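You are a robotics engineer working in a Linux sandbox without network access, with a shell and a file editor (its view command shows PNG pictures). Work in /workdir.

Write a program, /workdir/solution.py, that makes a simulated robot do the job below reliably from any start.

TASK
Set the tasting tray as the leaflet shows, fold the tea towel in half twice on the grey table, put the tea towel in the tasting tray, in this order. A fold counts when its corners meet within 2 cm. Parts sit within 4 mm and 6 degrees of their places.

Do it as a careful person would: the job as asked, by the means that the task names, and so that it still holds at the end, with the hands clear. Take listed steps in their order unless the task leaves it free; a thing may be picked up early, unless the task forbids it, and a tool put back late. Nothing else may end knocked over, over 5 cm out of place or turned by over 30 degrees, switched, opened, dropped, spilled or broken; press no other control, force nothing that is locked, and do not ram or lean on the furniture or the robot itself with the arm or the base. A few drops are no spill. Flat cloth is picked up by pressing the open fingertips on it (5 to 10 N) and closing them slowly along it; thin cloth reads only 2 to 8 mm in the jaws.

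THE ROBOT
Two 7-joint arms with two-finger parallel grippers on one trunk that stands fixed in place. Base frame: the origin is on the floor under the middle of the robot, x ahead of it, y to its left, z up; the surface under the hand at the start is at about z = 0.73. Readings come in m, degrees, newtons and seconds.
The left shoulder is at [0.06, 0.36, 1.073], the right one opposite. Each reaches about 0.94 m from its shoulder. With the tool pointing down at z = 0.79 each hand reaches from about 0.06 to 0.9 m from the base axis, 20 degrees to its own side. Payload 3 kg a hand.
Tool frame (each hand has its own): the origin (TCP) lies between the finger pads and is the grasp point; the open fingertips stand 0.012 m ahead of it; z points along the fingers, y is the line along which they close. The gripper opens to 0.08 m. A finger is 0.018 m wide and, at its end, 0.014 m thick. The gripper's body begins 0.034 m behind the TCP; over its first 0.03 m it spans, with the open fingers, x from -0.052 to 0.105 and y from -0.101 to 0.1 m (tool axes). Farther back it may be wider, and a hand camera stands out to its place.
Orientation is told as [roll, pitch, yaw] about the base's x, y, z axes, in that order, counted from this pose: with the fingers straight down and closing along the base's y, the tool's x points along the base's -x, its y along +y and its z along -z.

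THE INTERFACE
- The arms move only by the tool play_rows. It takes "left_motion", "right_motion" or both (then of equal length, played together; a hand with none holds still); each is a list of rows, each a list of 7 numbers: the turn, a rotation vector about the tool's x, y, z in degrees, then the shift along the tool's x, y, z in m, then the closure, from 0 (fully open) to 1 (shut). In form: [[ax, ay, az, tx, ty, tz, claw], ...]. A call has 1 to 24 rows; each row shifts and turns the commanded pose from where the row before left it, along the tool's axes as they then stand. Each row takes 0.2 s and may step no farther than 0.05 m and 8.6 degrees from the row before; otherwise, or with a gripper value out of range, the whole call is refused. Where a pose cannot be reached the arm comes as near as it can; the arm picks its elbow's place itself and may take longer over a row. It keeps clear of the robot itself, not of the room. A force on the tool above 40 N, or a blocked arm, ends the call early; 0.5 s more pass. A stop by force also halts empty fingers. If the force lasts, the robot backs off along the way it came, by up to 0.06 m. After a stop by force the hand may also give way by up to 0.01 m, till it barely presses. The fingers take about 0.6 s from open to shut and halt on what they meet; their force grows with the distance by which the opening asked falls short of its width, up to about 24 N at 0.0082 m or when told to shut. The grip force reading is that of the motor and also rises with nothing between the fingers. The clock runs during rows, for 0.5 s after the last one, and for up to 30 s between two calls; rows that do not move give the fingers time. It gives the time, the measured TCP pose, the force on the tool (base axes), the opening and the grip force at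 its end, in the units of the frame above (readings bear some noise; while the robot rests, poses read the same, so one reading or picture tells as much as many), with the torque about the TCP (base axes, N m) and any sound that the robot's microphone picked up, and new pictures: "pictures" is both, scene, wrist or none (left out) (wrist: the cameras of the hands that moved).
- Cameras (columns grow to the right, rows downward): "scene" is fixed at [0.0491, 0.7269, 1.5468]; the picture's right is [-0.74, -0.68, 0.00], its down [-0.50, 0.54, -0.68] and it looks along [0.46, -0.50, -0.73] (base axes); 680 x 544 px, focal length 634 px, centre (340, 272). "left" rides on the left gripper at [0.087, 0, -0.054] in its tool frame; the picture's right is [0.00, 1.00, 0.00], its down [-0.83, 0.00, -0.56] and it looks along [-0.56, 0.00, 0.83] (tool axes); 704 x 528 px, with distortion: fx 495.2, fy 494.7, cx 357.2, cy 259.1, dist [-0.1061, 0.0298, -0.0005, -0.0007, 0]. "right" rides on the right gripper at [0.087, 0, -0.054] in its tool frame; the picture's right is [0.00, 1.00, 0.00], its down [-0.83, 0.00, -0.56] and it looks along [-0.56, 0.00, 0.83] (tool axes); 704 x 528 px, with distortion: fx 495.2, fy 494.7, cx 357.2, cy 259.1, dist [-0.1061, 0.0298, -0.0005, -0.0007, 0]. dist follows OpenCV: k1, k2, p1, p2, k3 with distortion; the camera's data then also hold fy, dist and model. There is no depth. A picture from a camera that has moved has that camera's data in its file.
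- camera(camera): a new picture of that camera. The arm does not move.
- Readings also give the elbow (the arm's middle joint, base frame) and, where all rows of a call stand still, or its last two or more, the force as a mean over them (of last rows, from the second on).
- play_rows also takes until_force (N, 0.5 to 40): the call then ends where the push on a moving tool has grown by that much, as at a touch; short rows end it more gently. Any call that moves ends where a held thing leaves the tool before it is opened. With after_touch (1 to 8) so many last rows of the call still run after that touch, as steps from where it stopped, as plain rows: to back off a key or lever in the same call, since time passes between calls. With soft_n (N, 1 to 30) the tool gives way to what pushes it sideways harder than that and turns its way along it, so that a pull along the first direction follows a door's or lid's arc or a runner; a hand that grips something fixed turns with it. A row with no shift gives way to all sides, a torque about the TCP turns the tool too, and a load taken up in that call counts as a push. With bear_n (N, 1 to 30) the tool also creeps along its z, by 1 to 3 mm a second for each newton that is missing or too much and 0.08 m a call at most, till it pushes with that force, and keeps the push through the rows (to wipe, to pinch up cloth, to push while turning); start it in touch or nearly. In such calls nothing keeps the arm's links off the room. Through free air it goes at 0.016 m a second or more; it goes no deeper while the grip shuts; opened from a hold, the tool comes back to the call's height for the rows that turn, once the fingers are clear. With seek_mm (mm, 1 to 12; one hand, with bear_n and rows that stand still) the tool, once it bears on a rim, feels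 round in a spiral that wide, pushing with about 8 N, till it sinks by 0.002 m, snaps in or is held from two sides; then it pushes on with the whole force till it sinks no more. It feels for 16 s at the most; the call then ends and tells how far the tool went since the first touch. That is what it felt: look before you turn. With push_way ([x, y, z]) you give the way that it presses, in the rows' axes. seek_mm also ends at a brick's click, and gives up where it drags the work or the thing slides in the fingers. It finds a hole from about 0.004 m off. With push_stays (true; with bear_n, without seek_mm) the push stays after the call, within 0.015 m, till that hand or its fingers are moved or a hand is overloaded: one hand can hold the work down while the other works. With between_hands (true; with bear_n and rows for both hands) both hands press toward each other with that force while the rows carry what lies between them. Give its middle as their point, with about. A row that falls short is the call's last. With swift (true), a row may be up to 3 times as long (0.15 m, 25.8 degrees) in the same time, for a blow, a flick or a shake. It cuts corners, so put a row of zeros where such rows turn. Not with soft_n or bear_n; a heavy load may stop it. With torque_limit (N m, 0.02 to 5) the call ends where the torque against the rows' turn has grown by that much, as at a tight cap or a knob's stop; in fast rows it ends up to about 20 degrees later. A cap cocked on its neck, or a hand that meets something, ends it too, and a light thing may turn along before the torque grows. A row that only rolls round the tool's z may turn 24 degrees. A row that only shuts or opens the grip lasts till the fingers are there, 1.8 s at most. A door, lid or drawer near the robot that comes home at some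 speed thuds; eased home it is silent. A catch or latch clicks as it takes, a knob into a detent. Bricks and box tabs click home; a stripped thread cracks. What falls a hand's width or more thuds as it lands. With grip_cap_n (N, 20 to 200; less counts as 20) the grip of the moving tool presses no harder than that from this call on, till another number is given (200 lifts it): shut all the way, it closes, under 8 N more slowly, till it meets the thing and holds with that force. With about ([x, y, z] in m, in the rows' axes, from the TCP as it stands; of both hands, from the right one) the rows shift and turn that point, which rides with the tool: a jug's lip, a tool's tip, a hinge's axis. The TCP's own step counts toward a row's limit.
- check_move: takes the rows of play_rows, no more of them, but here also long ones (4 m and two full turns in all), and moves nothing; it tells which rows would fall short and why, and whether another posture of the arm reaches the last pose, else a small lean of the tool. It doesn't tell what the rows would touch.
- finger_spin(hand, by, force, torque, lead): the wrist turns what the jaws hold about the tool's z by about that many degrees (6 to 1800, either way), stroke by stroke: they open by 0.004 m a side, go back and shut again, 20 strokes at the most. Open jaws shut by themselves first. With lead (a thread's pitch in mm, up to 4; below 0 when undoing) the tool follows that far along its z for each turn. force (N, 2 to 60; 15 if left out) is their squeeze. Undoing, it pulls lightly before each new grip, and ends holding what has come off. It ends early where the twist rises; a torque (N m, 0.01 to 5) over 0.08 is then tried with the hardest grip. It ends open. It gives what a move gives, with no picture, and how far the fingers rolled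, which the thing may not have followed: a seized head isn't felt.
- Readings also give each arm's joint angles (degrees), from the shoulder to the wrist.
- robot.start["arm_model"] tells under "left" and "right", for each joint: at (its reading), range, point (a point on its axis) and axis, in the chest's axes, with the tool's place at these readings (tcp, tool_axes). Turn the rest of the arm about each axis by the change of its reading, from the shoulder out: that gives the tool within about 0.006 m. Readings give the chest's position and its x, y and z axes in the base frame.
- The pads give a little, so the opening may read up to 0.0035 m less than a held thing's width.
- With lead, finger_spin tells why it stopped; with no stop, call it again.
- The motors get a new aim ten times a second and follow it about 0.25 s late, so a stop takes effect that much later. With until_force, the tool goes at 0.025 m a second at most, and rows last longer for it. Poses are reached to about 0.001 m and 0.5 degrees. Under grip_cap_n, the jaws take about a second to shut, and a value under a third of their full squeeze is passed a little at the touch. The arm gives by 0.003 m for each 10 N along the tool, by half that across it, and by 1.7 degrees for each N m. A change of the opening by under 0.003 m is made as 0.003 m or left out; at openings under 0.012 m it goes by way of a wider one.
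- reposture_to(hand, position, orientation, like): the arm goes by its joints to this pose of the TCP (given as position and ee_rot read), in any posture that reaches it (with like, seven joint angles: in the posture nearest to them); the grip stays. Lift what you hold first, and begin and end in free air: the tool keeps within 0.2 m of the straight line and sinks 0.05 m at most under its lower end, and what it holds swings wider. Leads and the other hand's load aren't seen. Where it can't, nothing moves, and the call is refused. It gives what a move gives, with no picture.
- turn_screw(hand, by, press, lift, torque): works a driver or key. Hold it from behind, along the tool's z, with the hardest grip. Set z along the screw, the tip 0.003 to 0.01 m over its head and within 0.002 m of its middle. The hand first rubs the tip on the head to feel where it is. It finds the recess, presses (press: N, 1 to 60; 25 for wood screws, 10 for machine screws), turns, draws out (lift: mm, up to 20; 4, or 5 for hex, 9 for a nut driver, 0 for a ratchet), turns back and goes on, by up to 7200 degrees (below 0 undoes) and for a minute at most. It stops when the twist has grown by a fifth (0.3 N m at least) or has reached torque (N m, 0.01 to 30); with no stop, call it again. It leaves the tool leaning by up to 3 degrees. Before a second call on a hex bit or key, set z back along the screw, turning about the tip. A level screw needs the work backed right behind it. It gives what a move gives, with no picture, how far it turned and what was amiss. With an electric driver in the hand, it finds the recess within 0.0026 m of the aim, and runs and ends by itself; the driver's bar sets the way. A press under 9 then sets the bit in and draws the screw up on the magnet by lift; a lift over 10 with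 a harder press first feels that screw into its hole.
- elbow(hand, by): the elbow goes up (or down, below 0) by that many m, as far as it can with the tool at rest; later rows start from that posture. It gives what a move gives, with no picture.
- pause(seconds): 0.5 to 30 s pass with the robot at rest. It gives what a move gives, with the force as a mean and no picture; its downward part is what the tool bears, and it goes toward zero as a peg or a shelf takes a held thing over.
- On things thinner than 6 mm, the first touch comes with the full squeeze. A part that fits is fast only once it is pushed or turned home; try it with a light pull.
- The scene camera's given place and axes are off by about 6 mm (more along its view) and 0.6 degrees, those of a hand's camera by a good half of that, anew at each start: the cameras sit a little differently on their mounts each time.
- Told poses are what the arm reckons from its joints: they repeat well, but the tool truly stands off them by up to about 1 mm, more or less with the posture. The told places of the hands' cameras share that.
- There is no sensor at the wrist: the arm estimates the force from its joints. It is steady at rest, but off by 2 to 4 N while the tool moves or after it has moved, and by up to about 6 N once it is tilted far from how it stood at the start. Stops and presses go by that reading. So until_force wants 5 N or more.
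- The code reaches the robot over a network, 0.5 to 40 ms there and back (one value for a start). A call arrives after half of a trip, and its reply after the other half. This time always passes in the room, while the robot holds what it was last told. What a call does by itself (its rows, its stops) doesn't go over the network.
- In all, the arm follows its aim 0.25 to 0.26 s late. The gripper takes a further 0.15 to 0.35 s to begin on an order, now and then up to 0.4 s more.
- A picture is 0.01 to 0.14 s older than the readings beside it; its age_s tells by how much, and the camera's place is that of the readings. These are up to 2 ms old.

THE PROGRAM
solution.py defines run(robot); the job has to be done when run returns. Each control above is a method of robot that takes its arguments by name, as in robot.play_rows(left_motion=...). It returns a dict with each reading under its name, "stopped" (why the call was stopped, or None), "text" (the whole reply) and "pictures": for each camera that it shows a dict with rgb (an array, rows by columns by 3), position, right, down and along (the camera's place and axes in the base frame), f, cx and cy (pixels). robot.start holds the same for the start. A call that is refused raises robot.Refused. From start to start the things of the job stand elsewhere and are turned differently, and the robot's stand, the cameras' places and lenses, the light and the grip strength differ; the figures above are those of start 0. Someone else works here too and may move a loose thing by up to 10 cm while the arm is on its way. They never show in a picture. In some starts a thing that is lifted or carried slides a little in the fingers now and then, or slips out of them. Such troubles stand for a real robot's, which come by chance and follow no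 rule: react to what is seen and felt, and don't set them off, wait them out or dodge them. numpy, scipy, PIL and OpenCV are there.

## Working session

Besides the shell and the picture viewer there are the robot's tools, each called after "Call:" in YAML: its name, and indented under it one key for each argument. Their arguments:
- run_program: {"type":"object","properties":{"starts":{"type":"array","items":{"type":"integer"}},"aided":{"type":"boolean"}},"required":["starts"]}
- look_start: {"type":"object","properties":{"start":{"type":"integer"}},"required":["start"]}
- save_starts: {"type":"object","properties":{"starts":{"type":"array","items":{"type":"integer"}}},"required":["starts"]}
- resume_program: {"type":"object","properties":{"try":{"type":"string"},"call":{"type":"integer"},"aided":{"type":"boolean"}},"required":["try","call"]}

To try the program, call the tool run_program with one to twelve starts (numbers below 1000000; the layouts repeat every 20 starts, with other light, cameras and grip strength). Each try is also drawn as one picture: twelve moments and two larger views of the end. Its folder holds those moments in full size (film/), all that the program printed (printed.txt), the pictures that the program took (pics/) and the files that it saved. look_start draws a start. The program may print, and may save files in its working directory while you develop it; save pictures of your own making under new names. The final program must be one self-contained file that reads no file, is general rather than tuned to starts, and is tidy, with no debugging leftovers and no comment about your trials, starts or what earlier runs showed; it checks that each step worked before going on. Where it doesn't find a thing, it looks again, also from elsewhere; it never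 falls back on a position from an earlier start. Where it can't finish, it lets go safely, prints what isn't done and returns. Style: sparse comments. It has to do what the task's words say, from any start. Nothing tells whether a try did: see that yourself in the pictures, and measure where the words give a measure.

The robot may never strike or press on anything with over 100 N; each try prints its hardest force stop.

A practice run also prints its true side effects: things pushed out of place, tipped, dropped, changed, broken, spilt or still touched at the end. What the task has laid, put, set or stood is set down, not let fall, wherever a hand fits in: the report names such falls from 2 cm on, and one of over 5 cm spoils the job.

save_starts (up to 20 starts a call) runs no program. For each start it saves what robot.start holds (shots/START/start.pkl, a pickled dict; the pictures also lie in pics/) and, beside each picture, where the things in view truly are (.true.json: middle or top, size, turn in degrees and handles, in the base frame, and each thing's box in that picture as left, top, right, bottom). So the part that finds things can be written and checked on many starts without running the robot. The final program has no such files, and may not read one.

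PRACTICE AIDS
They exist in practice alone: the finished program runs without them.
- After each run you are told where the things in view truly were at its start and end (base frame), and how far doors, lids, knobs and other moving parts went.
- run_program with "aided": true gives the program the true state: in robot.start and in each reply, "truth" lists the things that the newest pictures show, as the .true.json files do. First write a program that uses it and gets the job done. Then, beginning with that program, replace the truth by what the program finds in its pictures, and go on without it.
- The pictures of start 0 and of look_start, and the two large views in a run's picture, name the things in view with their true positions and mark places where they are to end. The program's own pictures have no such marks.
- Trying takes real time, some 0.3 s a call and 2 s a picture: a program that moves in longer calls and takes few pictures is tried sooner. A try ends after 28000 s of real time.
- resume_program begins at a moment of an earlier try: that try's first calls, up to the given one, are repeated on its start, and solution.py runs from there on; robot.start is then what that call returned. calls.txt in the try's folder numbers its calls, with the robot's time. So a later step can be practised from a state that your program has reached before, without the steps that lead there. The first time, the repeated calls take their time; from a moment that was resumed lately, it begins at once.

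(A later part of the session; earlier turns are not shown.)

```bash
cd /workdir; cat src/00_head.py src/10_view.py src/30_arms.py
```

```text
"""Set the tasting tray, fold the tea towel in half twice and put it in the tray."""
from dataclasses import dataclass
from itertools import permutations

import cv2
import numpy as np
from scipy import ndimage
from scipy.optimize import least_squares
from scipy.spatial.transform import Rotation

TABLE = 0.73
HANDS = ("left", "right")
SHOULDER = {"left": np.array([0.06, 0.36, 1.073]), "right": np.array([0.06, -0.36, 1.073])}
PARK = {"left": np.array([0.42, 0.45, 1.1]), "right": np.array([0.42, -0.42, 1.1])}
LENS = np.array([0.087, 0.0, -0.054])
LENS_AXIS = np.array([-0.56, 0.0, 0.83])
UP = np.array([0.0, 0.0, 1.0])


class Trouble(Exception):
    """A step did not work; it may be tried again."""


def unit(v):
    v = np.asarray(v, float)
    return v / max(np.linalg.norm(v), 1e-9)


def dist(a, b):
    return float(np.linalg.norm(np.asarray(a)[:2] - np.asarray(b)[:2]))


def at(xy, height=0.0):
    """The point at this height over the table."""
    return np.array([xy[0], xy[1], TABLE + height])


def heading(v):
    return float(np.degrees(np.arctan2(v[1], v[0])))


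def way(degrees):
    return np.array([np.cos(np.radians(degrees)), np.sin(np.radians(degrees))])


def wrap(degrees):
    return (degrees + 180) % 360 - 180


def spin(degrees):
    return Rotation.from_euler("z", degrees, degrees=True).as_matrix()


def tool(yaw=0.0, pitch=0.0, roll=0.0):
    return Rotation.from_euler("xyz", [roll, pitch, yaw], degrees=True).as_matrix() @ np.diag([-1.0, 1.0, -1.0])


def frame(point, axes):
    return np.r_[np.c_[axes, point], [[0, 0, 0, 1]]]


def carried(matrix, points):
    return points @ matrix[:3, :3].T + matrix[:3, 3]


def ramp(value, low, high):
    return np.clip((value - low) / (high - low), 0, 1)


def block(x, y, z, step=0.008):
    """Points that fill a box."""
    axes = [np.linspace(a, b, int(np.ceil(abs(b - a) / step)) + 1) for a, b in (x, y, z)]
    return np.stack(np.meshgrid(*axes), -1).reshape(-1, 3)


# ---------------------------------------------------------------- pictures

def sample(image, uv):
    shape = uv.shape[:-1]
    flat = uv.reshape(-1, 2).astype(np.float32)
    grid = np.pad(flat, ((0, -len(flat) % 1024), (0, 0))).reshape(-1, 1024, 2)
    out = cv2.remap(image, grid, None, cv2.INTER_LINEAR, borderMode=cv2.BORDER_REPLICATE)
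    return out.reshape(-1, *image.shape[2:])[:len(flat)].reshape(shape + image.shape[2:])


def camera_frame(picture):
    axes = np.array([picture["right"], picture["down"], picture["along"]], float).T
    return frame(np.array(picture["position"], float), Rotation.from_matrix(axes).as_matrix())


class View:
    """A hand camera's picture. `lens` is the camera's told frame on the tool; `mount` corrects it (shift, turn)."""

    def __init__(self, picture, lens, width, mount):
        told = camera_frame(picture)
        self.hand = told @ np.linalg.inv(lens)
        self.told_place, self.told_axes, self.mount = told[:3, 3], told[:3, :3], mount
        self.rgb = picture["rgb"].astype(np.float32)
        self.focal = np.array([picture["f"], picture.get("fy", picture["f"])])
        self.centre = np.array([picture["cx"], picture["cy"]])
        self.warp = np.array(picture.get("dist", np.zeros(5)), float)
        self.log = np.log(cv2.GaussianBlur(self.rgb, (0, 0), 0.8) + 8)
        self.free = np.zeros(self.rgb.shape[:2], np.float32)
        self.free[2:-2, 2:-2] = 1
        for side in (-1, 1):
            pad = block((-0.012, 0.012), (width / 2 - 0.003, width / 2 + 0.018), (-0.008, 0.015), 1)
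            root = block((-0.014, 0.014), (width / 2 + 0.004, width / 2 + 0.03), (-0.02, -0.012), 1)
            corners = self.project(carried(self.hand, np.r_[pad, root] * [1, side, 1]), True)
            cv2.fillConvexPoly(self.free, cv2.convexHull(corners.astype(np.int32)), 0)

    def pose(self, mount=None):
        mount = self.mount if mount is None else mount
        return (self.told_place + self.told_axes @ mount[:3],
                self.told_axes @ Rotation.from_rotvec(mount[3:]).as_matrix())

    @property
    def place(self):
        return self.pose()[0]

    def project(self, points, far_off=False):
        place, axes = self.pose()
        q = (points - place) @ axes
        depth = np.maximum(q[..., 2], 1e-4)
        x, y = q[..., 0] / depth, q[..., 1] / depth
        r2 = x * x + y * y
        k1, k2, p1, p2, k3 = self.warp
        gain = 1 + r2 * (k1 + r2 * (k2 + r2 * k3))
        uv = np.stack([x * gain + 2 * p1 * x * y + p2 * (r2 + 2 * x * x),
                       y * gain + p1 * (r2 + 2 * y * y) + 2 * p2 * x * y], -1) * self.focal + self.centre
        return np.clip(uv, -2e3, 3e3) if far_off else np.where(r2[..., None] < 2, uv, -50.0)

    def sees(self, points):
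        return sample(self.free, self.project(points)) > 0.99

    def rays(self, uv):
        matrix = np.array([[self.focal[0], 0, self.centre[0]], [0, self.focal[1], self.centre[1]], [0, 0, 1]])
        flat = cv2.undistortPoints(np.asarray(uv, float).reshape(-1, 1, 2), matrix, self.warp).reshape(-1, 2)
        return np.c_[flat, np.ones(len(flat))] @ self.pose()[1].T

    def chart(self, grid, height=0.0):
        """The picture laid on a level plane, and where it is valid."""
        points = grid.points(height)
        uv = self.project(points)
        fineness = grid.cell * self.focal[0] / np.linalg.norm(points.mean((0, 1)) - self.place)
        return sample(cv2.GaussianBlur(self.rgb, (0, 0), max(0.5, 0.4 * fineness)), uv), sample(self.free, uv) > 0.99


class Grid:
    """A level raster; rows run along x and columns along y."""

    def __init__(self, low, high, cell):
        self.low, self.cell = np.array(low[:2], float), cell
        self.shape = tuple(int(n) + 1 for n in (np.array(high[:2]) - self.low) / cell)

    @classmethod
    def around(cls, middle, reach, cell):
        return cls(np.array(middle[:2]) - reach, np.array(middle[:2]) + reach, cell)

    def points(self, height=0.0):
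        xy = self.xy(np.moveaxis(np.indices(self.shape), 0, -1))
        return np.dstack([xy, np.full(self.shape, TABLE + height)])

    def xy(self, index):
        return self.low + np.asarray(index) * self.cell

    def index(self, xy):
        return (np.asarray(xy)[..., :2] - self.low) / self.cell

    def read(self, image, xy):
        return sample(image.astype(np.float32), self.index(xy)[..., ::-1])


def blur(image, sigma):
    return cv2.GaussianBlur(image.astype(np.float32), (0, 0), sigma)


def slopes(image):
    return cv2.Sobel(image, -1, 0, 1, scale=0.125), cv2.Sobel(image, -1, 1, 0, scale=0.125)


def edge_field(log, valid, spread):
    """Edge direction as a doubled angle, of length near 1 on a clear edge."""
    a, b = slopes(log)
    aa, bb, ab = (blur(v.sum(2), spread) for v in (a * a, b * b, a * b))
    floor = 2.5 * np.median((aa + bb)[valid]) + 3e-4 if valid.any() else 1.0
    gain = cv2.erode(valid.astype(np.float32), np.ones((5, 5))) / (aa + bb + floor)
    return ((aa - bb) * gain).astype(np.float32), (2 * ab * gain).astype(np.float32)


def hues(rgb):
    """Red against green and blue against green, as log ratios."""
    log = np.log(rgb + 4)
    return log[..., 0] - log[..., 1], log[..., 2] - log[..., 1]


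def ring_score(field, radii, cell):
    """For each cell, the share of these circles round it that runs along edges."""
    size = int(max(radii) / cell) + 3
    i, j = np.mgrid[-size:size + 1, -size:size + 1]
    r, angle = np.hypot(i, j), 2 * np.arctan2(j, i)
    band = sum(np.exp(-0.5 * ((r - radius / cell) / 0.6) ** 2) for radius in radii)
    band /= band.sum()
    return sum(cv2.filter2D(f, -1, (band * k).astype(np.float32), borderType=cv2.BORDER_CONSTANT)
               for f, k in zip(field, (np.cos(angle), np.sin(angle))))


def ring_mean(image, inner, outer, cell):
    size = int(outer / cell) + 1
    r = np.hypot(*np.mgrid[-size:size + 1, -size:size + 1]) * cell
    band = ((r >= inner) & (r <= outer)).astype(np.float32)
    return cv2.filter2D(image.astype(np.float32), -1, band / band.sum())


def peaks(score, apart, count):
    score, found = score.copy(), []
    for _ in range(count):
        i, j = np.unravel_index(score.argmax(), score.shape)
        found.append((float(score[i, j]), (i, j)))
        cv2.circle(score, (int(j), int(i)), int(apart), -1, -1)
    return found


# ---------------------------------------------------------------- the arms

def hand_points(width):
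    """The hand with its camera, in the tool's axes."""
    tip = block((-0.009, 0.009), (width / 2, width / 2 + 0.014), (-0.005, 0.012))
    root = block((-0.012, 0.012), (width / 2 + 0.008, width / 2 + 0.026), (-0.034, -0.014))
    return np.r_[tip, root, tip * [1, -1, 1], root * [1, -1, 1],
                 block((-0.026, 0.026), (-0.103, 0.103), (-0.034, -0.034)),
                 block((-0.03, 0.03), (-0.103, 0.103), (-0.11, -0.07), 0.04),
                 block((-0.053, -0.026), (-0.019, 0.019), (-0.08, -0.043), 0.013),
                 block((0.072, 0.112), (-0.016, 0.016), (-0.08, -0.044), 0.014),
                 block((0.03, 0.07), (0, 0), (-0.07, -0.07), 0.02),
                 block((-0.05, 0.05), (-0.05, 0.05), (-0.26, -0.11), 0.05)]


def strain(hand, point, axes):
    """0 where the arm stands easily, over 1 where it cannot stand."""
    reach = point - 0.207 * axes[:, 2] - SHOULDER[hand]
    outward = unit(reach - axes[:, 2] * (reach @ axes[:, 2]))
    span = np.linalg.norm(reach - 0.088 * outward)
    twist = np.degrees(np.arctan2(np.cross(-axes[:, 0], outward) @ axes[:, 2], -axes[:, 0] @ outward))
    inward = twist if hand == "right" else -twist
    return max(0.0, (0.29 - span) / 0.075, (span - 0.64) / 0.07, (-inward - 85) / 28, (inward - 120) / 50)


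def own_yaw(hand, yaw):
    """This yaw, counted within the range of the hand's last joint."""
    middle = 50 if hand == "right" else -50
    return middle + wrap(yaw - middle)


def between(a, b, t):
    turn = Rotation.from_matrix(a[1].T @ b[1]).as_rotvec()
    return a[0] + (b[0] - a[0]) * t, a[1] @ Rotation.from_rotvec(turn * t).as_matrix()


class Arms:
    def __init__(self, robot):
        self.robot, self.now = robot, robot.start
        self.opening = {h: 0.08 if self.width(h) > 0.07 else 0.0 for h in HANDS}
        self.mount = {h: np.zeros(6) for h in HANDS}
        self.lens = {h: np.linalg.inv(frame(*self.pose(h))) @ camera_frame(self.now["pictures"][h]) for h in HANDS}

    def point(self, hand):
        return np.array(self.now[hand + "_position"], float)

    def axes(self, hand):
        roll, pitch, yaw = self.now[hand + "_ee_rot"]
        return tool(yaw, pitch, roll)

    def pose(self, hand):
        return self.point(hand), self.axes(hand)

    def width(self, hand):
        return self.now[hand + "_gripper_width"]

    def force(self, hand):
        return np.array(self.now[hand + "_contact_force"], float)

    def look(self, hand):
        picture = self.robot.camera(camera=hand)["pictures"][hand]
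        return View(picture, self.lens[hand], self.width(hand), self.mount[hand])

    def play(self, rows, **options):
        """Play rows for each hand; returns why they stopped early, if they did."""
        for k in range(0, len(next(iter(rows.values()))), 24):
            motions = {hand + "_motion": some[k:k + 24] for hand, some in rows.items()}
            self.now = self.robot.play_rows(pictures="none", **motions, **options)
            if self.now["stopped"]:
                return self.now["stopped"]
        return None

    def follow(self, paths, step=0.04, **options):
        """Lead each hand through its (point, axes) poses, in step with the other."""
        last = {hand: self.pose(hand) for hand in paths}
        rows = {hand: [] for hand in paths}
        for goals in zip(*paths.values()):
            legs = {hand: (last[hand], (np.asarray(p, float), axes)) for hand, (p, axes) in zip(paths, goals)}
            count = int(np.ceil(max(max(np.linalg.norm(b[0] - a[0]) / step, 1e-3,
                                        np.degrees(Rotation.from_matrix(a[1].T @ b[1]).magnitude()) / 8)
                                    for a, b in legs.values())))
            for hand, leg in legs.items():
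                for k in range(count):
                    (p, axes), (q, turned) = between(*leg, k / count), between(*leg, (k + 1) / count)
                    turn = Rotation.from_matrix(axes.T @ turned).as_rotvec(degrees=True)
                    rows[hand].append([*turn.tolist(), *((q - p) @ axes).tolist(), 1 - self.opening[hand] / 0.08])
                last[hand] = leg[1]
        return self.play(rows, **options)

    def move(self, hand, point, axes=None, step=0.04, **options):
        return self.follow({hand: [(point, self.axes(hand) if axes is None else axes)]}, step, **options)

    def shift(self, hands, by, step=0.04, **options):
        return self.follow({h: [(self.point(h) + by, self.axes(h))] for h in hands}, step, **options)

    def settle(self, hand, point, axes, step=0.02):
        for _ in range(3):
            stopped = self.move(hand, point, axes, step)
            if stopped or np.linalg.norm(self.point(hand) - point) < 0.0007:
                return stopped
        return None

    def grip(self, hands, opening, rows=1):
        return self.grip_each(dict.fromkeys(hands, opening), rows)

    def grip_each(self, openings, rows=1, still=None):
        """Set each hand's opening; the finger on the side that its still points to keeps its place."""
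        steps = {}
        for hand, opening in openings.items():
            side = np.sign(np.dot(still[hand], self.axes(hand)[:2, 1])) if still else 0
            widths = np.linspace(min(self.width(hand), 0.08), opening, rows + 1)
            # Rows with a shift, however slight, do not wait for the fingers, which then move evenly.
            steps[hand] = [[0.0, 0.0, 0.0, 0.0, float((a - b) / 2 * side), 5e-5 * (-1) ** k * (rows > 1), float(np.clip(1 - b / 0.08, 0, 1))]
                           for k, (a, b) in enumerate(zip(widths, widths[1:]))]
            self.opening[hand] = opening
        return self.play(steps)

    def wait(self, seconds):
        self.now = self.robot.pause(seconds=seconds)

    def untangle(self, hand):
        """Near its limits an arm swings the elbow out and keeps it there; bring it back in free air."""
        joints = self.now[hand + "_joint angles"]
        if abs(joints[2]) > 60 or abs(joints[0]) > 90:
            try:
                self.now = self.robot.reposture_to(hand=hand, position=PARK[hand].tolist(), orientation=[0, 0, 0],
                                                   like=[0, -20, 0, 140, 0, 60, 0])
            except self.robot.Refused:
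                pass


class Bench:
    """What is known of the table, and how to move over it."""

    def __init__(self, robot):
        self.arms = Arms(robot)
        self.tray = None
        self.near_edge = None
        self.leaflet = None
        self.loose = {}
        self.seated = []

    def foot_of(self, part):
        return at(self.tray.pocket(part.pocket), part.seat) if part in self.seated else self.loose.get(part)

    def leaflet_x(self, y):
        return self.leaflet[0] + self.leaflet[1] * y

    def room(self, points, without=()):
        """The least gap between these points and the things on the table."""
        height, gaps = points[:, 2] - TABLE, [np.ones(len(points))]
        for part in LEAFLET_ORDER:
            foot = self.foot_of(part)
            if foot is not None and part not in without:
                gaps.append(np.maximum(np.linalg.norm(points[:, :2] - foot[:2], axis=1) - part.radius,
                                       points[:, 2] - foot[2] - part.height))
        if self.tray and "tray" not in without:
            local = self.tray.local(points)
            gaps.append(np.maximum(self.tray.gap(points), height - np.where(local[:, 0] > 0.04, WALL, DECK)))
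        if self.leaflet and self.tray:
            before = (self.leaflet_x(points[:, 1]) + 0.5 * height - points[:, 0]) * 0.89 - 0.004
            gaps.append(np.max([before, height - 0.27, 0.11 - self.tray.local(points)[:, 1]], axis=0))
        return float(np.min(gaps))

    def travel(self, hand, point, axes, load=None, without=(), margin=0.012, step=0.04, slack=0.012):
        """Go up, across and down, as low as clears everything; it ends higher if there is no room."""
        arms = self.arms
        body = hand_points(max(arms.width(hand), arms.opening[hand]))
        body = body if load is None else np.r_[body, load]
        point = np.array(point, float)
        while self.room(body @ axes.T + point, without) < min(margin, 0.008) and point[2] < 1.12:
            point[2] += 0.004
        start, goal = arms.pose(hand), (point, axes)
        detours = [0.0] if load is None or dist(start[0], point) < 0.1 else [0.0, 0.05, 0.1]
        sideways = np.cross(UP, unit((point - start[0]) * [1, 1, 0])) * np.sign(start[0][1] - point[1])
        yaws = [own_yaw(hand, heading(r[:, 1]) - 90) for r in (start[1], axes)]

        def route(level, detour):
            a, b = ((np.r_[p[:2], max(p[2], level)], r) for p, r in (start, goal))
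            if np.ptp(yaws) > 165:
                return [a, ((a[0] + b[0]) / 2, tool(np.mean(yaws))), b]
            return [a] + [(p + detour * sideways, r) for p, r in (between(a, b, t) for t in (0.3, 0.8)) if detour] + [b]

        def clear(poses):
            for a, b in zip(poses, poses[1:]):
                turn = np.degrees(Rotation.from_matrix(a[1].T @ b[1]).magnitude())
                for t in np.linspace(0, 1, int(max(dist(a[0], b[0]) / 0.012, turn / 6)) + 2):
                    p, r = between(a, b, t)
                    if self.room(body @ r.T + p, without) <= margin:
                        return False
            return True

        routes = (route(level, d) for level in np.arange(min(start[0][2], point[2]), 1.12, 0.01) for d in detours)
        path = next(filter(clear, routes), route(1.12, 0.0))
        path = ([path[0]] * 2 if path[0][0][2] > start[0][2] + 0.002 else []) + path[1:]
        path += [path[-1], goal] if path[-1][0][2] > point[2] + 0.002 else []
        stopped = arms.follow({hand: path}, step)
        if stopped or np.linalg.norm(arms.point(hand) - point) > slack:
            raise Trouble(f"the {hand} hand did not arrive ({stopped})")

    def park(self, hand):
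        self.travel(hand, PARK[hand], tool())
        self.arms.untangle(hand)

    def viewpoint(self, hand, target, distance, yaw=0.0, pitch=30.0):
        """A pose with the target in the middle of the hand's picture."""
        def cost(pose, change):
            tight = ramp(self.room(hand_points(0.08) @ pose[1].T + pose[0]), 0.03, 0.0)
            return change + 3 * strain(hand, *pose) ** 2 + 9 * tight

        options = []
        for turn in (0, -20, 20):
            for lean in range(-15, 56, 5):
                axes = tool(yaw + turn, lean)
                pose = (target - axes @ (LENS + distance * LENS_AXIS), axes)
                options.append((cost(pose, abs(lean - pitch) / 30 + abs(turn) / 30), pose))
        return min(options, key=lambda o: o[0])[1]

    def look_at(self, hand, target, distance, yaw=0.0, pitch=30.0):
        self.arms.opening[hand] = 0.08
        self.travel(hand, *self.viewpoint(hand, target, distance, yaw, pitch), margin=0.025, step=0.048, slack=0.07)
        return self.arms.look(hand)

    def find_tray(self):
        places = [(0.5, -0.33), (0.42, -0.42), (0.62, -0.3), (0.4, -0.15), (0.6, -0.55), (0.55, 0.0), (0.45, -0.65)]
        for xy in ([self.tray.row] if self.tray else []) + places:
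            view = self.look_at("right", at(xy), 0.48)
            score, tray = spot_tray(view, Grid.around(xy, 0.36, 0.001), self.seated)
            note("tray", round(score, 2), tray)
            if score > 0.5:
                self.tray = tray
                return view
        raise Trouble("the tray was not found")

    def note_borders(self, view):
        low = self.tray.spot(0, 0.12) - [0.22, 0]
        edge, leaflet = spot_borders(view, Grid(low, low + [0.7, 0.55], 0.001))
        self.near_edge, self.leaflet = edge or self.near_edge, leaflet or self.leaflet

    def calibrate(self, hand, views, marks_in, layout, slack):
        """Fit the camera's offset on its mount; marks_in(view) gives the points of the layout that a view shows."""
        mount = self.arms.mount[hand]
        counts = {}
        for depth in (0.0, -0.005, 0.005, -0.01, 0.01):
            mount[:] = [0, 0, depth, 0, 0, 0]
            counts[depth] = sum(len(marks_in(view)) for view in views)
            if counts[depth] >= 2.5 * len(views):
                break
        mount[2] = max(counts, key=counts.get)
        for _ in range(2):
            marks = [marks_in(view) for view in views]
            if sum(len(m) > 1 for m in marks) < len(views) - 1:
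                return False
            fitted, misfit = fit_mount(list(zip(views, marks)), mount, layout, slack)
            note("mount", hand, np.round(fitted * 1e3, 1), round(misfit, 2), [len(m) for m in marks], counts)
            if misfit > 1.5:
                return False
            mount[:] = fitted
        return True

    def calibrate_right(self):
        """On the tray's pockets."""
        for _ in range(3):
            views = [self.find_tray()]
            views += [self.look_at("right", at(self.tray.row, DECK), distance, yaw, 15)
                      for yaw, distance in ((75, 0.24), (-75, 0.24), (0, 0.2))]
            layout = {k: at(self.tray.pocket(k), DECK) for k in range(3)}
            if self.calibrate("right", views, lambda view: fit_pockets(view, self.tray)[1], layout, 0.05):
                self.tray = fit_pockets(views[-1], self.tray)[0] or self.tray
                return
        raise Trouble("the views of the tray do not agree")

    def calibrate_left(self):
        """On the loose parts, whose places the right hand's camera has given."""
        self.park("right")
        known = {part: foot + UP * part.face[0][0] for part, foot in self.loose.items()}
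        target = np.mean(sorted(known.values(), key=lambda p: dist(p, SHOULDER["left"]))[:3], axis=0)
        views = [self.look_at("left", target, distance, yaw, 15) for yaw, distance in ((0, 0.42), (-100, 0.27), (-30, 0.25))]

        def marks_in(view):
            feet = {part: fit_part(view, part, foot) for part, foot in self.loose.items() if view.sees(known[part])}
            return {part: foot + UP * part.face[0][0] for part, foot in feet.items()
                    if foot is not None and dist(foot, known[part]) < 0.025}

        self.calibrate("left", views, marks_in, known, 0.002)
        self.park("left")
```

```bash
cd /workdir; cat src/50_cloth.py dev/xf.py dev/dbg.py dev/r2.py dev/r1.py; cat mk rs rx lg sh; cat dev/mkstates.py dev/states.py | cut -c1-400
```

```text
# ---------------------------------------------------------------- seeing the towel

LONG, SHORT = 0.442, 0.293


def normal(v):
    return np.array([-v[1], v[0]])


def disc(radius):
    return cv2.getStructuringElement(cv2.MORPH_ELLIPSE, (2 * radius + 1,) * 2)


@dataclass
class Tip:
    point: np.ndarray
    inward: np.ndarray
    angle: float


class Cloth:
    """The towel's outline on a level plane, as one picture shows it."""

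    def __init__(self, view, grid, tray, height=0.003):
        self.grid = grid
        rgb, valid = view.chart(grid, height)
        r, b = hues(blur(rgb, 1.0))
        grey = valid & (is_grey(r, b) > 0.5) & (rgb.mean(2) > 35)
        r, b = (v - (np.median(v[grey]) if grey.sum() > 2000 else 0) for v in (r, b))
        green = (-(r + b) / 2).astype(np.float32)
        local = tray.local(grid.points())
        allowed = valid & ~((local[..., 0] < 0.045) & (local[..., 1] < 0.125)) & (rgb.max(2) > 14)
        deep = allowed & (green > 0.15) & (r < -0.12) & (b < -0.05)
        deep = cv2.morphologyEx(deep.astype(np.uint8), cv2.MORPH_OPEN, disc(2))
        beside = cv2.dilate(deep, disc(12))
        bare = grey & (beside == 0) & (np.abs(green) < 0.05)
        green -= cv2.blur(green * bare, (81, 81)) / (cv2.blur(bare.astype(np.float32), (81, 81)) + 0.01)
        # The pale stripes are only a little greener than the table.
        pale = allowed & (green > np.maximum(0.038, 0.45 * cv2.dilate(green * deep, disc(2)))) & (r < 0.05)
        mask = cv2.morphologyEx(pale.astype(np.uint8) & beside, cv2.MORPH_OPEN, disc(1))
        mask = cv2.morphologyEx(mask, cv2.MORPH_CLOSE, disc(7))
        contours = cv2.findContours(mask, cv2.RETR_EXTERNAL, cv2.CHAIN_APPROX_NONE)[0]
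        contour = max(contours, key=cv2.contourArea, default=np.zeros((1, 1, 2), np.int32))
        self.mask = cv2.drawContours(np.zeros_like(mask), [contour], 0, 1, -1)
        self.area = self.mask.sum() * grid.cell ** 2
        self.middle = grid.xy(ndimage.center_of_mass(self.mask))
        self.outline = ndimage.gaussian_filter1d(grid.xy(contour[:, 0, ::-1]), 1.5, axis=0, mode="wrap")
        self.seen = grid.read(cv2.erode(np.pad(valid[1:-1, 1:-1], 1).astype(np.uint8), disc(3)), self.outline) > 0.5
        self.whole = self.seen.mean() > 0.985
        a, c = slopes(blur(np.log(rgb[..., 0] + 8), 1.0))
        weave = (a + 1j * c) ** 4 / (a * a + c * c + 1e-6) ** 1.5 * cv2.erode(self.mask, disc(3))
        self.weave = [blur(v, 9) for v in (weave.real, weave.imag, np.abs(weave))]

    def covers(self, xy):
        return self.grid.read(self.mask, np.asarray(xy)) > 0.5

    def tips(self):
        """The outline's convex corners."""
        points = self.outline
        before, after = (np.roll(points, n, 0) - points for n in (28, -28))
        before, after = (v / (np.linalg.norm(v, axis=1)[:, None] + 1e-9) for v in (before, after))
        angle = np.degrees(np.arccos(np.clip((before * after).sum(1), -1, 1)))
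        angle[~self.covers(points + 0.006 * (before + after)) | ~self.seen] = 180
        sharp = (angle < 130) & (angle == ndimage.minimum_filter1d(angle, 61, mode="wrap"))
        return [Tip(points[k], unit(before[k] + after[k]), angle[k]) for k in np.nonzero(sharp)[0]]

    def farthest(self, origin):
        """The outline's tip that lies farthest from this point."""
        point = self.outline[np.linalg.norm(self.outline - origin[:2], axis=1).argmax()]
        ring = point + 0.055 * np.array([way(turn) for turn in range(0, 360, 3)])
        inside = self.covers(ring)
        return Tip(point, unit((ring[inside] - point).sum(0) + 0.01 * (self.middle - point)), 360 * inside.mean())

    def deepest(self):
        return self.grid.xy(np.unravel_index(cv2.distanceTransform(self.mask, cv2.DIST_L2, 3).argmax(), self.mask.shape))

    def checks(self, points):
        """The way that the checks run at these points, as a fourfold angle in complex form."""
        real, imag, total = (self.grid.read(v, points) for v in self.weave)
        return (real + 1j * imag) / (total + 1e-3)

    def long_edge(self):
        """(ends, way into the towel) of the neatest long edge that lies on top, on the far side; the checks run with it."""
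        best = (np.inf, None)
        for corner, end in permutations(self.tips(), 2):
            along, length = unit(end.point - corner.point), dist(corner.point, end.point)
            side = np.sign(corner.inward @ normal(along)) * normal(along)
            if (70 < corner.angle < 122 and 0.4 < corner.inward @ along < 0.9 and end.inward @ along < -0.3
                    and side[0] < -0.6 and 0.8 * LONG < length < 1.06 * LONG):
                ways = self.checks(corner.point + 0.028 * side + np.arange(0.04, 0.27, 0.01)[:, None] * along)
                first = ways[:5].mean()
                parallel = (first / complex(*along) ** 4).real / (abs(first) + 0.02)
                steady = (ways[11:].mean() * first.conjugate()).real / (abs(first) + 0.1)
                flaws = abs(length - LONG) / 0.02 + sum(max(0, tip.angle - 98) for tip in (corner, end)) / 15
                note("   edge", (corner.point * 1e3).round(), (end.point * 1e3).round(), round(steady, 2), round(parallel, 2), round(flaws, 2))
                if parallel > 0.84 and steady > 0.38:
                    best = min(best, (flaws, ((corner.point, end.point), side)), key=lambda e: e[0])
        return best[1]

    def side(self, start, end):
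        """The outline near the start of this side, as a line (point, direction)."""
        along = unit(end - start)
        run, off = (self.outline - start) @ along, (self.outline - start) @ normal(along)
        step = np.roll(self.outline, 5, 0) - np.roll(self.outline, -5, 0)
        near = (run > 0.012) & (run < 0.08) & (np.abs(off) < 0.03) & self.seen
        near &= np.abs(step @ along) > 2 * np.abs(step @ normal(along))
        if near.sum() < 15:
            return None
        middle = np.median(self.outline[near], axis=0)
        if np.ptp(run[near]) < 0.04:
            return middle, along
        line = cv2.fitLine((self.outline[near] * 1e3).astype(np.float32), cv2.DIST_L1, 0, 0.01, 0.01).ravel()
        return line[2:] / 1e3, line[:2].astype(float)

    def corner(self, guess, first, second):
        """Where the two sides meet that run from about here in these directions, or None."""
        for _ in range(2):
            lines = [self.side(guess, guess + direction) for direction in (first, second)]
            if not all(lines) or abs(lines[0][1] @ normal(lines[1][1])) < 0.5:
                return None
            (p, u), (q, v) = lines
            guess = p + u * ((q - p) @ normal(v)) / (u @ normal(v))
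        return guess

    def corners(self):
        """Near left, far left, far right and near right, taking the outline for a rectangle."""
        box = cv2.boxPoints(cv2.minAreaRect((self.outline * 1e3).astype(np.float32))).astype(float) / 1e3
        middle = box.mean(0)
        box = sorted(box, key=lambda p: -heading(p - middle))
        box = [self.outline[((self.outline - middle) @ (unit(box[k] - box[k - 1]) + unit(box[k] - box[k - 3]))).argmax()]
               for k in range(4)]
        fitted = [self.corner(box[k], box[k - 1] - box[k], box[k - 3] - box[k]) for k in range(4)]
        return np.array([rough if fine is None else fine for rough, fine in zip(box, fitted)])

    def raggedness(self, corners):
        """How far the outline and the figure of these corners part."""
        figure = np.concatenate([np.linspace(corners[k - 1], corners[k], 150) for k in range(4)])
        gaps = np.linalg.norm(figure[:, None] - self.outline[::2], axis=2)
        return float(max(gaps.min(0).max(), gaps.min(1).max()))

def run(robot):
    b = restore(robot, RUN)
    f = TowelFolder(b); A = b.arms
    V.update(dict(fold1=(.045,.007,.007,55), fold2=(.08,.007,.016,50), rag=.022, over=.035, inset=.085, end=.114, top=.1, last=35, high=.04), **VV)
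    f.place, f.folds = f.flat_place - [.02, 0], 1
    def see():
        c = f.look(); k = c.corners()
        note("LOOK", "area %.4f" % c.area, (sides(k) * 1e3).round(), (diagonals(k) * 1e3).round(), "rag %.0f" % (c.raggedness(k) * 1e3), spy(f, False), (k * 1e3).round().tolist())
        rec(f, "look", False, corners=k)
        return k
    def rolled(turn, roll): return spin(turn) @ tool(0, 0, roll)
    try:
        if "slide" in DO:
            k = see()
            turn = heading(k[0] + k[1] - k[2] - k[3]) - 90
            xy = (k[0] + k[1]) / 2 - .06 * way(turn + 90)
            goal = np.array([f.near + .17, YL + V["over"] - .06])
            f.slide("left", xy, turn - 90, [(goal, -90)])
            f.place = goal - [0, .09]
        else:
            f.place = np.array([f.near + .17, YL - .11])
        k = see()
        if "flip" in DO:
            along = unit(k[0] + k[1] - k[2] - k[3]); turn = heading(along) - 90
            edge = k[0] + V["inset"] * unit(k[1] - k[0])
            tcp = edge + along * (YL + .015 - edge[1])
            depth = (edge - tcp) @ along
            note("depth", depth, turn)
            A.opening["left"] = .06
            A.follow({"left": [(at(tcp + .06 * along, .2), rolled(turn, -40)), (at(tcp + .07 * along, .02), rolled(turn, -75))]})
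            A.move("left", at(tcp, .007), rolled(turn, -75), .02)
            note(A.point("left"), A.now["left_ee_rot"], A.now["left_joint angles"])
            A.grip(["left"], .012); A.grip(["left"], 0)
            fold = edge - SHORT / 2 * along
            r0 = SHORT / 2 - depth; r1 = r0 - .012 + V.get("more", 0)
            def pose(y, z, roll): return at(fold + y * along, z), rolled(turn, roll)
            for leg in V["path"]:
                f.carry({"left": [pose(t * (r0 if t > 0 else r1), z, roll) for t, z, roll in leg]}, V.get("step", .015))
                rec(f, "top")
            A.look("left")
            A.grip(["left"], .036); rec(f, "open")
            A.follow({"left": [pose(-r1 - .03, V["high"] + .005, V["last"]), pose(-r1 - .05, .1, V["last"])]}, .008)
            f.folds, f.place = 2, (k[0] + k[1]) / 2 - .22 * along
            k = see()
    except Trouble as t:
        note("TROUBLE", t)


import time as _time, pickle as _pickle
_log = open("log.txt", "w", buffering=1)
_trace = open("trace.txt", "w", buffering=1)
_t0 = _time.time()
_n = [0, 0.0]
np.set_printoptions(suppress=True, linewidth=200, legacy="1.25")
def note(*a):
    print("%4.0f %4.0f #%d" % (_time.time() - _t0, _n[1], _n[0]), *a, file=_log)
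class Traced:
    def __init__(self, robot):
        self._r = robot; self.start = robot.start; self.Refused = robot.Refused; self.truth = {}
        self._see(robot.start)
        try: _pickle.dump(Arms(robot).lens, open("lens.pkl", "wb"))
        except Exception: pass
    def _see(self, r):
        for t in r.get("truth") or []:
            if "centre" in t or t["name"] not in self.truth: self.truth[t["name"]] = t
    def __getattr__(self, name):
        f = getattr(self._r, name)
        def g(**k):
            r = f(**k); _n[0] += 1; self.last = r; _n[1] = r.get("time", _n[1]); self._see(r)
            s = "#%d %.1f %s " % (_n[0], _n[1], name)
            for h in ("left", "right"):
                if h + "_motion" in k:
                    m = np.array(k[h + "_motion"])
                    s += "%s[%d %s c%.2f] p%s r%s f%s w%.4f g%.0f " % (h[0].upper(), len(m), (m[:, 3:6].sum(0) * 1e3).round(1), m[-1, 6], np.array(r[h + "_position"]), np.array(r[h + "_ee_rot"]), np.array(r[h + "_contact_force"]), r[h + "_gripper_width"], r[h + "_grip_force"])
            s += str({a: b for a, b in k.items() if "motion" not in a and a != "pictures"}) + " " + str(r.get("stopped") or "")
            extra = [l for l in r.get("text", "").splitlines() if l.strip() and not l.startswith(("left_", "right_", "time", "chest", "stopped", "right joints", "left joints"))]
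            print(s, *([] if name == "camera" else extra), file=_trace)
            return r
        return g
TRUE = dict(zip([p.name for p in LEAFLET_ORDER], ['tasting cup', 'infuser basket', 'cup lid', 'sand timer', 'leaf caddy', 'caddy lid']))
def spy(folder, shot=True):
    robot = folder.arms.robot
    if not robot.truth: return ""
    if shot: robot.camera(camera="scene")
    t = robot.truth.get("tea towel")
    if not t or "own_corners" not in t: return "?"
    c = np.array(t["own_corners"])
    return "T%s o%.2f S%d/%d" % (str((c * 1e3 - [0, 0, 730]).round().astype(int).tolist()).replace(" ", ""), t["lies_open"], round(max(np.linalg.norm(p - q) for p in c for q in c) * 1e3), round(max(dist(p, q) for p in c for q in c) * 1e3))
import json as _json
_data = open("data.txt", "w", buffering=1)
V = {}
def rec(folder, tag, shot=True, **k):
    robot = folder.arms.robot
    if shot and robot.truth: robot.camera(camera="scene")
    t = robot.truth.get("tea towel") or {}
    A = folder.arms
    d = dict(tag=tag, n=_n[0], t=_n[1], T=t.get("own_corners"), top=t.get("top_z"), **{h: A.point(h).tolist() + A.now[h + "_ee_rot"] + [A.width(h)] for h in HANDS}, **k)
    print(_json.dumps(d, default=lambda a: np.asarray(a).tolist()), file=_data)
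def draw_variants(rng):
    for k, o in CHOICES.items(): V[k] = o[rng.integers(len(o))]
def run(robot):
    bench = Bench(Traced(robot))
    try:
        bench.park("left")
        bench.calibrate_right()
        setter = TraySetter(bench)
        setter.survey(CUP)
        bench.calibrate_left()
        setter.run()
        _pickle.dump((bench.tray.row, bench.tray.yaw, bench.near_edge, bench.leaflet, bench.arms.mount, _n[0]), open("state.pkl", "wb"))
        f = TowelFolder(bench); t0 = _n[1]; done = 0
        note("TRAYDONE", bench.near_edge, bench.leaflet)
        rng = np.random.default_rng(int(abs(bench.tray.row[0]) * 1e7) % 100000); draw_variants(rng)
        while _n[1] - t0 < BUDGET + 100 * f.folds and done < CYCLES:
            try:
                if f.step():
                    done += 1; note("CYCLE", done)
                    if done < CYCLES: f.fetch(f.look())
            except Trouble as t:
                note("TROUBLE", t); f.recover()
    except Trouble as t:
        note("GAVE UP", t)
def run(robot):
    bench = Bench(Traced(robot))
    try:
        bench.park("left")
        bench.calibrate_right()
        setter = TraySetter(bench)
        setter.survey(CUP)
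        bench.calibrate_left()
        setter.run()
        view = bench.find_tray()
        bench.park("right")
        note("DONE", bench.near_edge, bench.leaflet)
        _pickle.dump((bench.tray.row, bench.tray.yaw, bench.near_edge, bench.leaflet, bench.arms.mount, _n[0]), open("state.pkl", "wb"))
    except Trouble as t:
        note("GAVE UP", t)
#!/bin/bash
# usage: ./mk [extra files]  -> solution.py ; lib.py holds the sources without extras
cd /workdir; cat src/*.py > dev/lib.py; cat src/*.py "$@" > solution.py; python3 -m py_compile solution.py
#!/bin/bash
# rs RUN STEPS [extra python]: build a towel-only resume program
cd /workdir; echo "RUN='$1'; STEPS=$2; VV={}; PLACE=None; FOLDS=0; AFTER=''; $3" > /tmp/cfg.py; ./mk dev/dbg.py dev/states.py dev/x1.py /tmp/cfg.py
#!/bin/bash
# rx FILE [python]: build a resume experiment
cd /workdir; echo "RUN='012_start3'; $2" > /tmp/cfg.py; ./mk dev/dbg.py dev/states.py $1 /tmp/cfg.py
#!/bin/bash
# lg RUN [pattern]: towel part of the logs
cd /workdir; for d in runs/${1}_start*; do echo "== $d"; sed -n '/TRAYDONE/,$p' $d/log.txt | grep -E "${2:-LOOK|TROUBLE|GAVE|span|halted}" | cut -c6-190 | sed 's/area //; s/True //; s/\. / /g; s/\.\]/]/g; s/ o[01]\...//'; grep -c TROUBLE <(sed '/TRAYDONE/,$d' $d/log.txt); done
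#!/bin/bash
# sh RUN [count] [pattern]: the last pictures of a run
cd /workdir; python3 - "$@" <<'P'
import cv2,glob,numpy as np,sys
n=int(sys.argv[2]) if len(sys.argv)>2 else 8
fs=sorted(glob.glob(f'/workdir/runs/{sys.argv[1]}/pics/*{sys.argv[3] if len(sys.argv)>3 else ""}.png'),key=lambda f:int(f.split('/')[-1].split('_')[0]))[-n:]
print([f.split('/')[-1][:-4] for f in fs])
ims=[cv2.resize(cv2.imread(f),(400,310)) for f in fs]
while len(ims)%4: ims.append(ims[0]*0)
cv2.imwrite('/workdir/view/a.png',np.vstack([np.hstack(ims[i:i+4]) for i in range(0,len(ims),4)]))
P
import pickle,glob,sys,re
out={}
for f in sorted(glob.glob('/workdir/runs/*_start*/state.pkl')):
    row,yaw,near,leaf,mount,n=pickle.load(open(f,'rb'))
    if near is None or leaf is None: continue
    run=f.split('/')[3]
    out[run]=(row.tolist(),float(yaw),tuple(map(float,near)),tuple(map(float,leaf)),{h:m.tolist() for h,m in mount.items()})

open('/workdir/dev/states.py','w').write('STATES = '+repr(out)+'''
def restore(robot, run):
    robot = Traced(robot)
    if not all(h in (robot.start.get("pictures") or {}) for h in HANDS):
        robot.start = dict(robot.start, pictures={h: robot.camera(camera=h)["pictures"][h] for h in HANDS})
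    bench = Bench(robot)
    _pickle.dump(bench.arms.lens, open("lens.pkl", "wb"))
    row, yaw, bench.near_edge, bench.leaflet, mount = STATES[run]
    bench.tray, bench.seated = Tray(np.array(row), yaw), list(LEAFLET_ORDER)
    for h in HANDS:
        bench.arms.mount[h][:] = mount[h]

    return bench
def towel(bench, shot=True):
    if shot: bench.arms.robot.camera(camera="scene")
    t = bench.arms.robot.truth["tea towel"]
    c = np.array(t["own_corners"])
    note("  TOWEL", c.round(3).tolist(), t["lies_open"], {k: v for k, v in t.items() if k not in ("name", "own_corners", "lies_open", "corners", "box", "centre")})
    return c
''')
STATES = {'009_start0': ([0.5103424199844144, -0.26332505024414354], 1.0, (0.4179999999999999, -1.86019653227127e-15), (0.825, -0.006981430430498314), {'left': [-0.0033377588291801175, 0.0038226942905159383, -0.0041524877640088, 0.000807394032860546, 0.011230152788854317, -0.0020480090227280407], 'right': [-0.0017792350606821393, -0.0024764388966132017, -0.0006875394235687301, -0.0068004135497472,
def restore(robot, run):
    robot = Traced(robot)
    if not all(h in (robot.start.get("pictures") or {}) for h in HANDS):
        robot.start = dict(robot.start, pictures={h: robot.camera(camera=h)["pictures"][h] for h in HANDS})
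    bench = Bench(robot)
    _pickle.dump(bench.arms.lens, open("lens.pkl", "wb"))
    row, yaw, bench.near_edge, bench.leaflet, mount = STATES[run]
    bench.tray, bench.seated = Tray(np.array(row), yaw), list(LEAFLET_ORDER)
    for h in HANDS:
        bench.arms.mount[h][:] = mount[h]

    return bench
def towel(bench, shot=True):
    if shot: bench.arms.robot.camera(camera="scene")
    t = bench.arms.robot.truth["tea towel"]
    c = np.array(t["own_corners"])
    note("  TOWEL", c.round(3).tolist(), t["lies_open"], {k: v for k, v in t.items() if k not in ("name", "own_corners", "lies_open", "corners", "box", "centre")})
    return c
```

```bash
cd /workdir; cat src/20_parts.py
```

```text
# ---------------------------------------------------------------- the parts and the tray

DECK, FLOOR, WALL = 0.016, 0.006, 0.028
# Pockets, from the cup's to the caddy's: (place along their row, radius).
POCKETS = ((0.066, 0.0272), (-0.008, 0.0165), (-0.072, 0.020))


def is_red(r, b):
    return ramp(r, 0.4, 0.7) * ramp(b, -0.7, -0.45)


def is_teal(r, b):
    return ramp(-r, 0.15, 0.35) * ramp(b, -0.22, -0.1)


def is_brass(r, b):
    return ramp(-b, 0.65, 0.95) * ramp(r, 0.0, 0.12)


def is_green(r, b):
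    return ramp(-r, 0.03, 0.15) * ramp(-b, 0.12, 0.25)


def is_grey(r, b):
    return ramp(np.hypot(r, b), 0.3, 0.18)


@dataclass(frozen=True)
class Part:
    """A round part. Heights count from its foot; a circle is (height, radius)."""
    name: str
    colour: object
    height: float
    radius: float
    face: tuple      # circles seen whole from above
    sides: tuple     # circles of which only the near arc shows
    grip: float      # width where it is gripped
    tips: float      # how low the fingertips may reach
    pocket: int
    under: object    # the part that it rests on, if any
    seat: float      # its foot over the table when in place
    entry: float     # its foot over the table when it meets the rim


CUP = Part("cup", is_grey, 0.066, 0.0296, ((0.066, 0.0296), (0.066, 0.0261)), ((0.001, 0.0258),),
           0.058, 0.041, 0, None, FLOOR, DECK)
BASKET = Part("basket", is_grey, 0.055, 0.0296, ((0.055, 0.0296), (0.055, 0.026)), ((0.0405, 0.0296), (0.001, 0.0208)),
              0.058, 0.0422, 0, CUP, 0.030, 0.072)
CUP_LID = Part("cup lid", is_teal, 0.026, 0.0295, ((0.0095, 0.0294), (0.026, 0.0078)), (),
               0.015, 0.012, 0, BASKET, 0.078, 0.085)
TIMER = Part("sand timer", is_red, 0.084, 0.016, ((0.082, 0.0158),), ((0.072, 0.0157), (0.001, 0.0155)),
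             0.031, 0.064, 1, None, FLOOR, DECK)
CADDY = Part("caddy", is_green, 0.046, 0.0195, ((0.046, 0.0195), (0.046, 0.0168)), ((0.0005, 0.019),),
             0.0386, 0.026, 2, None, FLOOR, DECK)
CADDY_LID = Part("caddy lid", is_brass, 0.024, 0.0196, ((0.008, 0.0196), (0.024, 0.0058)), (),
                 0.013, 0.011, 2, CADDY, 0.045, 0.052)
LEAFLET_ORDER = (CUP, BASKET, CUP_LID, TIMER, CADDY, CADDY_LID)


@dataclass
class Tray:
    row: np.ndarray   # middle of the row of pockets
    yaw: float

    def spot(self, ahead, left):
        return self.row + ahead * way(self.yaw) + left * way(self.yaw + 90)

    def pocket(self, k):
        return self.spot(0, POCKETS[k][0])

    def local(self, points):
        return (np.asarray(points)[..., :2] - self.row) @ np.array([way(self.yaw), way(self.yaw + 90)]).T

    def gap(self, points):
        """Level distance from its outline, below 0 inside."""
        q = np.abs(self.local(points) - [0.137, 0]) - [0.185, 0.105]
        return np.linalg.norm(np.maximum(q, 0), axis=-1) + np.minimum(q.max(-1), 0)


def part_score(view, part, grid, foot=0.0):
    height, radius = part.face[0]
    rgb, valid = view.chart(grid, foot + height)
    ring = ring_score(edge_field(np.log(rgb + 8), valid, 0.8), [r for h, r in part.face if h == height], grid.cell)
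    tint = part.colour(*hues(blur(rgb, 1))) * valid
    return np.maximum(ring, 0) * ramp(ring_mean(tint, 0, radius - 0.001, grid.cell), 0.25, 0.7)


def spot_part(view, part, grid, foot=0.0, count=3):
    """Likely places of a standing part, best first: (score, xy)."""
    return [(s, grid.xy(k)) for s, k in peaks(part_score(view, part, grid, foot), part.radius / grid.cell, count)]


def spot_tray(view, grid, seated=()):
    """The tray by its three pockets, or by the parts that sit in them: (score, tray)."""
    rgb, valid = view.chart(grid, DECK)
    field = edge_field(np.log(rgb + 8), valid, 0.8)
    r, b = hues(rgb)
    wood = ramp(r, 0.08, 0.18) * ramp(-b, 0.25, 0.4)
    rings = [np.maximum(ring_score(field, [radius], grid.cell), 0) * ring_mean(wood, radius, radius + 0.008, grid.cell)
             for _, radius in POCKETS]
    for k, part in {part.pocket: part for part in seated}.items():
        rings[k] = np.maximum(rings[k], part_score(view, part, grid, part.seat))
    best = (0.0, None)
    yaws = np.arange(-180, 180, 0.5)
    along = np.stack([way(y + 90) for y in yaws])
    near = [blur(cv2.dilate(ring.astype(np.float32), np.ones((5, 5))), 1.5) for ring in rings]
    for score, index in peaks(rings[0], 0.02 / grid.cell, 4):
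        rows = grid.xy(index) - POCKETS[0][0] * along
        total = np.cbrt(score * np.prod([grid.read(near[k], rows + POCKETS[k][0] * along) for k in (1, 2)], axis=0))
        k = total.argmax()
        if total[k] > best[0]:
            best = (float(total[k]), Tray(rows[k], float(yaws[k])))
    return best


def outline(circles, towards=None, arc=180, count=64):
    """Points and tangents of circles round the z axis, within `arc` degrees of a heading."""
    angle = np.radians((towards or 0) + np.linspace(-arc, arc, int(count * arc / 180) + 8, endpoint=False))
    radial = np.c_[np.cos(angle), np.sin(angle), 0 * angle]
    points = [radial * r + UP * h for h, r in circles]
    return np.reshape(points, (-1, 3)), np.tile(np.cross(UP, radial), (len(circles), 1))


def posed(points, pose):
    """A pose is the foot's place and a rotation vector."""
    return Rotation.from_rotvec(pose[3:]).apply(points) + pose[:3]


def fit_outline(view, points, tangents, place, start, slack, held=False):
    """Fit an outline to the edges. place(parameters) gives its pose; returns the parameters and the share that fits."""
    start, slack = np.array(start, float), np.array(slack, float)
    values, share = start, 0.0
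    for reach in (0.002, 0.0012, 0.0008):
        pose = place(values)
        uv = view.project(posed(points, pose))
        along = view.project(posed(points + 0.0005 * tangents, pose)) - uv
        normal = along[:, ::-1] * [1, -1] / (np.linalg.norm(along, axis=1)[:, None] + 1e-9)
        span = max(reach * view.focal[0] / np.linalg.norm(pose[:3] - view.place), 2.0)
        steps = np.linspace(-span, span, 25)
        profile = sample(view.log, uv[:, None] + normal[:, None] * steps[:, None])
        slope = np.linalg.norm(np.gradient(profile, steps, axis=1), axis=2)
        k = (slope * np.exp(-0.25 * (steps / span) ** 2)).argmax(1)
        shown = (uv > 2).all(1) & (uv < np.array(view.free.shape[::-1]) - 3).all(1)
        if not held:
            shown &= sample(view.free, uv) > 0.99
        good = shown & (k > 0) & (k < 24) & (slope.max(1) > 0.025)
        if good.sum() < 12:
            return values, 0.0
        edge = (uv + normal * steps[k][:, None])[good]

        def misfit(v):
            off = ((view.project(posed(points[good], place(v))) - edge) * normal[good]).sum(1)
            return np.r_[off / 0.6, (v - start) / slack]

        fit = least_squares(misfit, values, loss="soft_l1", x_scale=slack, max_nfev=15)
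        values = fit.x
        share = (np.abs(fit.fun[:good.sum()]) < 2.5).sum() / max(shown.sum(), 0.6 * len(points))
    return values, float(share)


def fit_level(view, circles, foot, sides=(), give=1e-5):
    """Refine the foot of something round and upright; `give` is how far its height may be off."""
    whole, near = outline(circles), outline(sides, heading(view.place - foot), 55)
    points, tangents = (np.r_[a, b] for a, b in zip(whole, near))
    return fit_outline(view, points, tangents, lambda v: np.r_[v, 0, 0, 0], foot, [0.01, 0.01, give])


def fit_pockets(view, tray):
    """The tray as this picture shows it, and the middles of the pockets that were seen."""
    _, guess = max((spot_tray(view, Grid.around(tray.row, 0.16, 0.001)), (0.45, tray)), key=lambda s: s[0])
    seen = {}
    for k, (_, radius) in enumerate(POCKETS):
        if view.sees(at(guess.pocket(k), DECK)):
            foot, share = fit_level(view, [(DECK, radius)], at(guess.pocket(k)))
            if share > 0.6:
                seen[k] = foot + UP * DECK
    if len(seen) < 2:
        return None, seen
    first, last = min(seen), max(seen)
    yaw = heading(seen[first] - seen[last]) - 90
    return Tray(np.mean([p[:2] - POCKETS[k][0] * way(yaw + 90) for k, p in seen.items()], 0), yaw), seen


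def fit_part(view, part, foot, reach=0.045):
    """The foot of the part near this place and at its height, or None."""
    score, xy = spot_part(view, part, Grid.around(foot, reach, 0.0007), foot[2] - TABLE, 1)[0]
    found, share = fit_level(view, part.face, np.r_[xy, foot[2]], give=0.003)
    ray = found + UP * part.face[0][0] - view.place
    return found + ray * (foot[2] - found[2]) / ray[2] if score > 0.22 and share > 0.5 else None


def whiteness(view, part, foot):
    """How much lighter the part's rim is than the grey round it, as a log ratio."""
    grid = Grid.around(foot, 0.07, 0.001)
    rgb, valid = view.chart(grid, foot[2] - TABLE + part.height)
    light, r = np.log(rgb.mean(2) + 4), np.linalg.norm(grid.points()[..., :2] - foot[:2], axis=2)
    table = (r > 0.036) & valid & (is_grey(*hues(rgb)) > 0.5)
    return np.median(light[np.abs(r - 0.0278) < 0.001]) - np.median(light[table]) if table.any() else 1.0


def locate(views, part, foot):
    """The foot of a standing part from two views, its height included, or None."""
    rise = UP * part.face[0][0]
    for reach in (0.045, 0.035):
        feet = [fit_part(view, part, foot, reach) for view in views]
        if any(f is None for f in feet):
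            return None
        rays = [unit(f + rise - view.place) for f, view in zip(feet, views)]
        across = [np.eye(3) - np.outer(ray, ray) for ray in rays]
        foot = np.linalg.solve(sum(across), sum(a @ view.place for a, view in zip(across, views))) - rise
    return foot if TABLE - 0.004 < foot[2] < TABLE + 0.1 else None


def fit_mount(sightings, mount, layout, slack):
    """The camera's offset on its mount that makes the views agree on a rigid layout of marks, placed within `slack`."""
    bearings = [(view, key, (p - view.place) @ view.pose()[1]) for view, seen in sightings for key, p in seen.items()]
    middle = np.mean(list(layout.values()), axis=0)

    def misfit(v):
        errors = []
        for view, key, bearing in bearings:
            place, axes = view.pose(v[:6])
            q = (spin(np.degrees(v[8])) @ (layout[key] - middle) + middle + [v[6], v[7], 0] - place) @ axes
            errors.append((q[:2] - bearing[:2] * q[2] / bearing[2]) / (0.0002 + 0.0007 * q[2]))
        return np.r_[np.ravel(errors), v[:3] / 0.004, v[3:6] / 0.007, v[6:8] / slack, v[8] / (5 * slack)]

    fit = least_squares(misfit, np.r_[mount, 0, 0, 0], loss="soft_l1", x_scale=1e-3)
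    return fit.x[:6], float(np.median(np.abs(fit.fun[:2 * len(bearings)])))


def straight_edge(evidence, grid, least):
    """The best line running about along y: (x at y = 0, slope), or None."""
    rows, columns = np.nonzero(evidence > 0.1)
    xy, weight = grid.xy(np.c_[rows, columns]), evidence[rows, columns] * grid.cell
    best = (least, None)
    for slope in np.tan(np.radians(np.arange(-30, 30.1, 0.4))):
        bins = np.round((xy[:, 0] - slope * xy[:, 1] + 1) / grid.cell).astype(int)
        votes = np.convolve(np.bincount(bins, weight, 3), np.ones(3), "same")
        if votes.max() > best[0]:
            best = (votes.max(), (votes.argmax() * grid.cell - 1, slope))
    return best[1]


def spot_borders(view, grid):
    """The table's near edge and the leaflet's foot."""
    rgb, valid = view.chart(grid)
    log, valid = np.log(rgb + 8), cv2.erode(valid.astype(np.uint8), np.ones((15, 5)))
    step = slopes(log)[0]
    crest = np.linalg.norm(step, axis=2)
    crest = ramp(crest, 0.03, 0.07) * (crest >= ndimage.maximum_filter1d(crest, 5, axis=0)) * valid
    soft = blur(log, 1.2)
    before, after, well_before = (np.roll(soft, n, 0) for n in (4, -4, 7))
    grey_before, grey_after = (is_grey(*hues(np.exp(v) - 8)) for v in (before, after))
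    paler = ramp(after.mean(2) - np.maximum(before, well_before).mean(2), 0.08, 0.2)
    plain = np.roll(ramp(blur(np.linalg.norm(slopes(soft), axis=0).mean(2), 6), 0.012, 0.007), -25, 0)
    edge = straight_edge(crest * grey_after * plain * ramp(np.linalg.norm(after - before, axis=2), 0.1, 0.2), grid, 0.12)
    x, y, _ = np.moveaxis(grid.points(), -1, 0)
    behind = x > edge[0] + edge[1] * y + 0.15 if edge else True
    return edge, straight_edge(crest * grey_before * grey_after * paler * behind, grid, 0.14)
```

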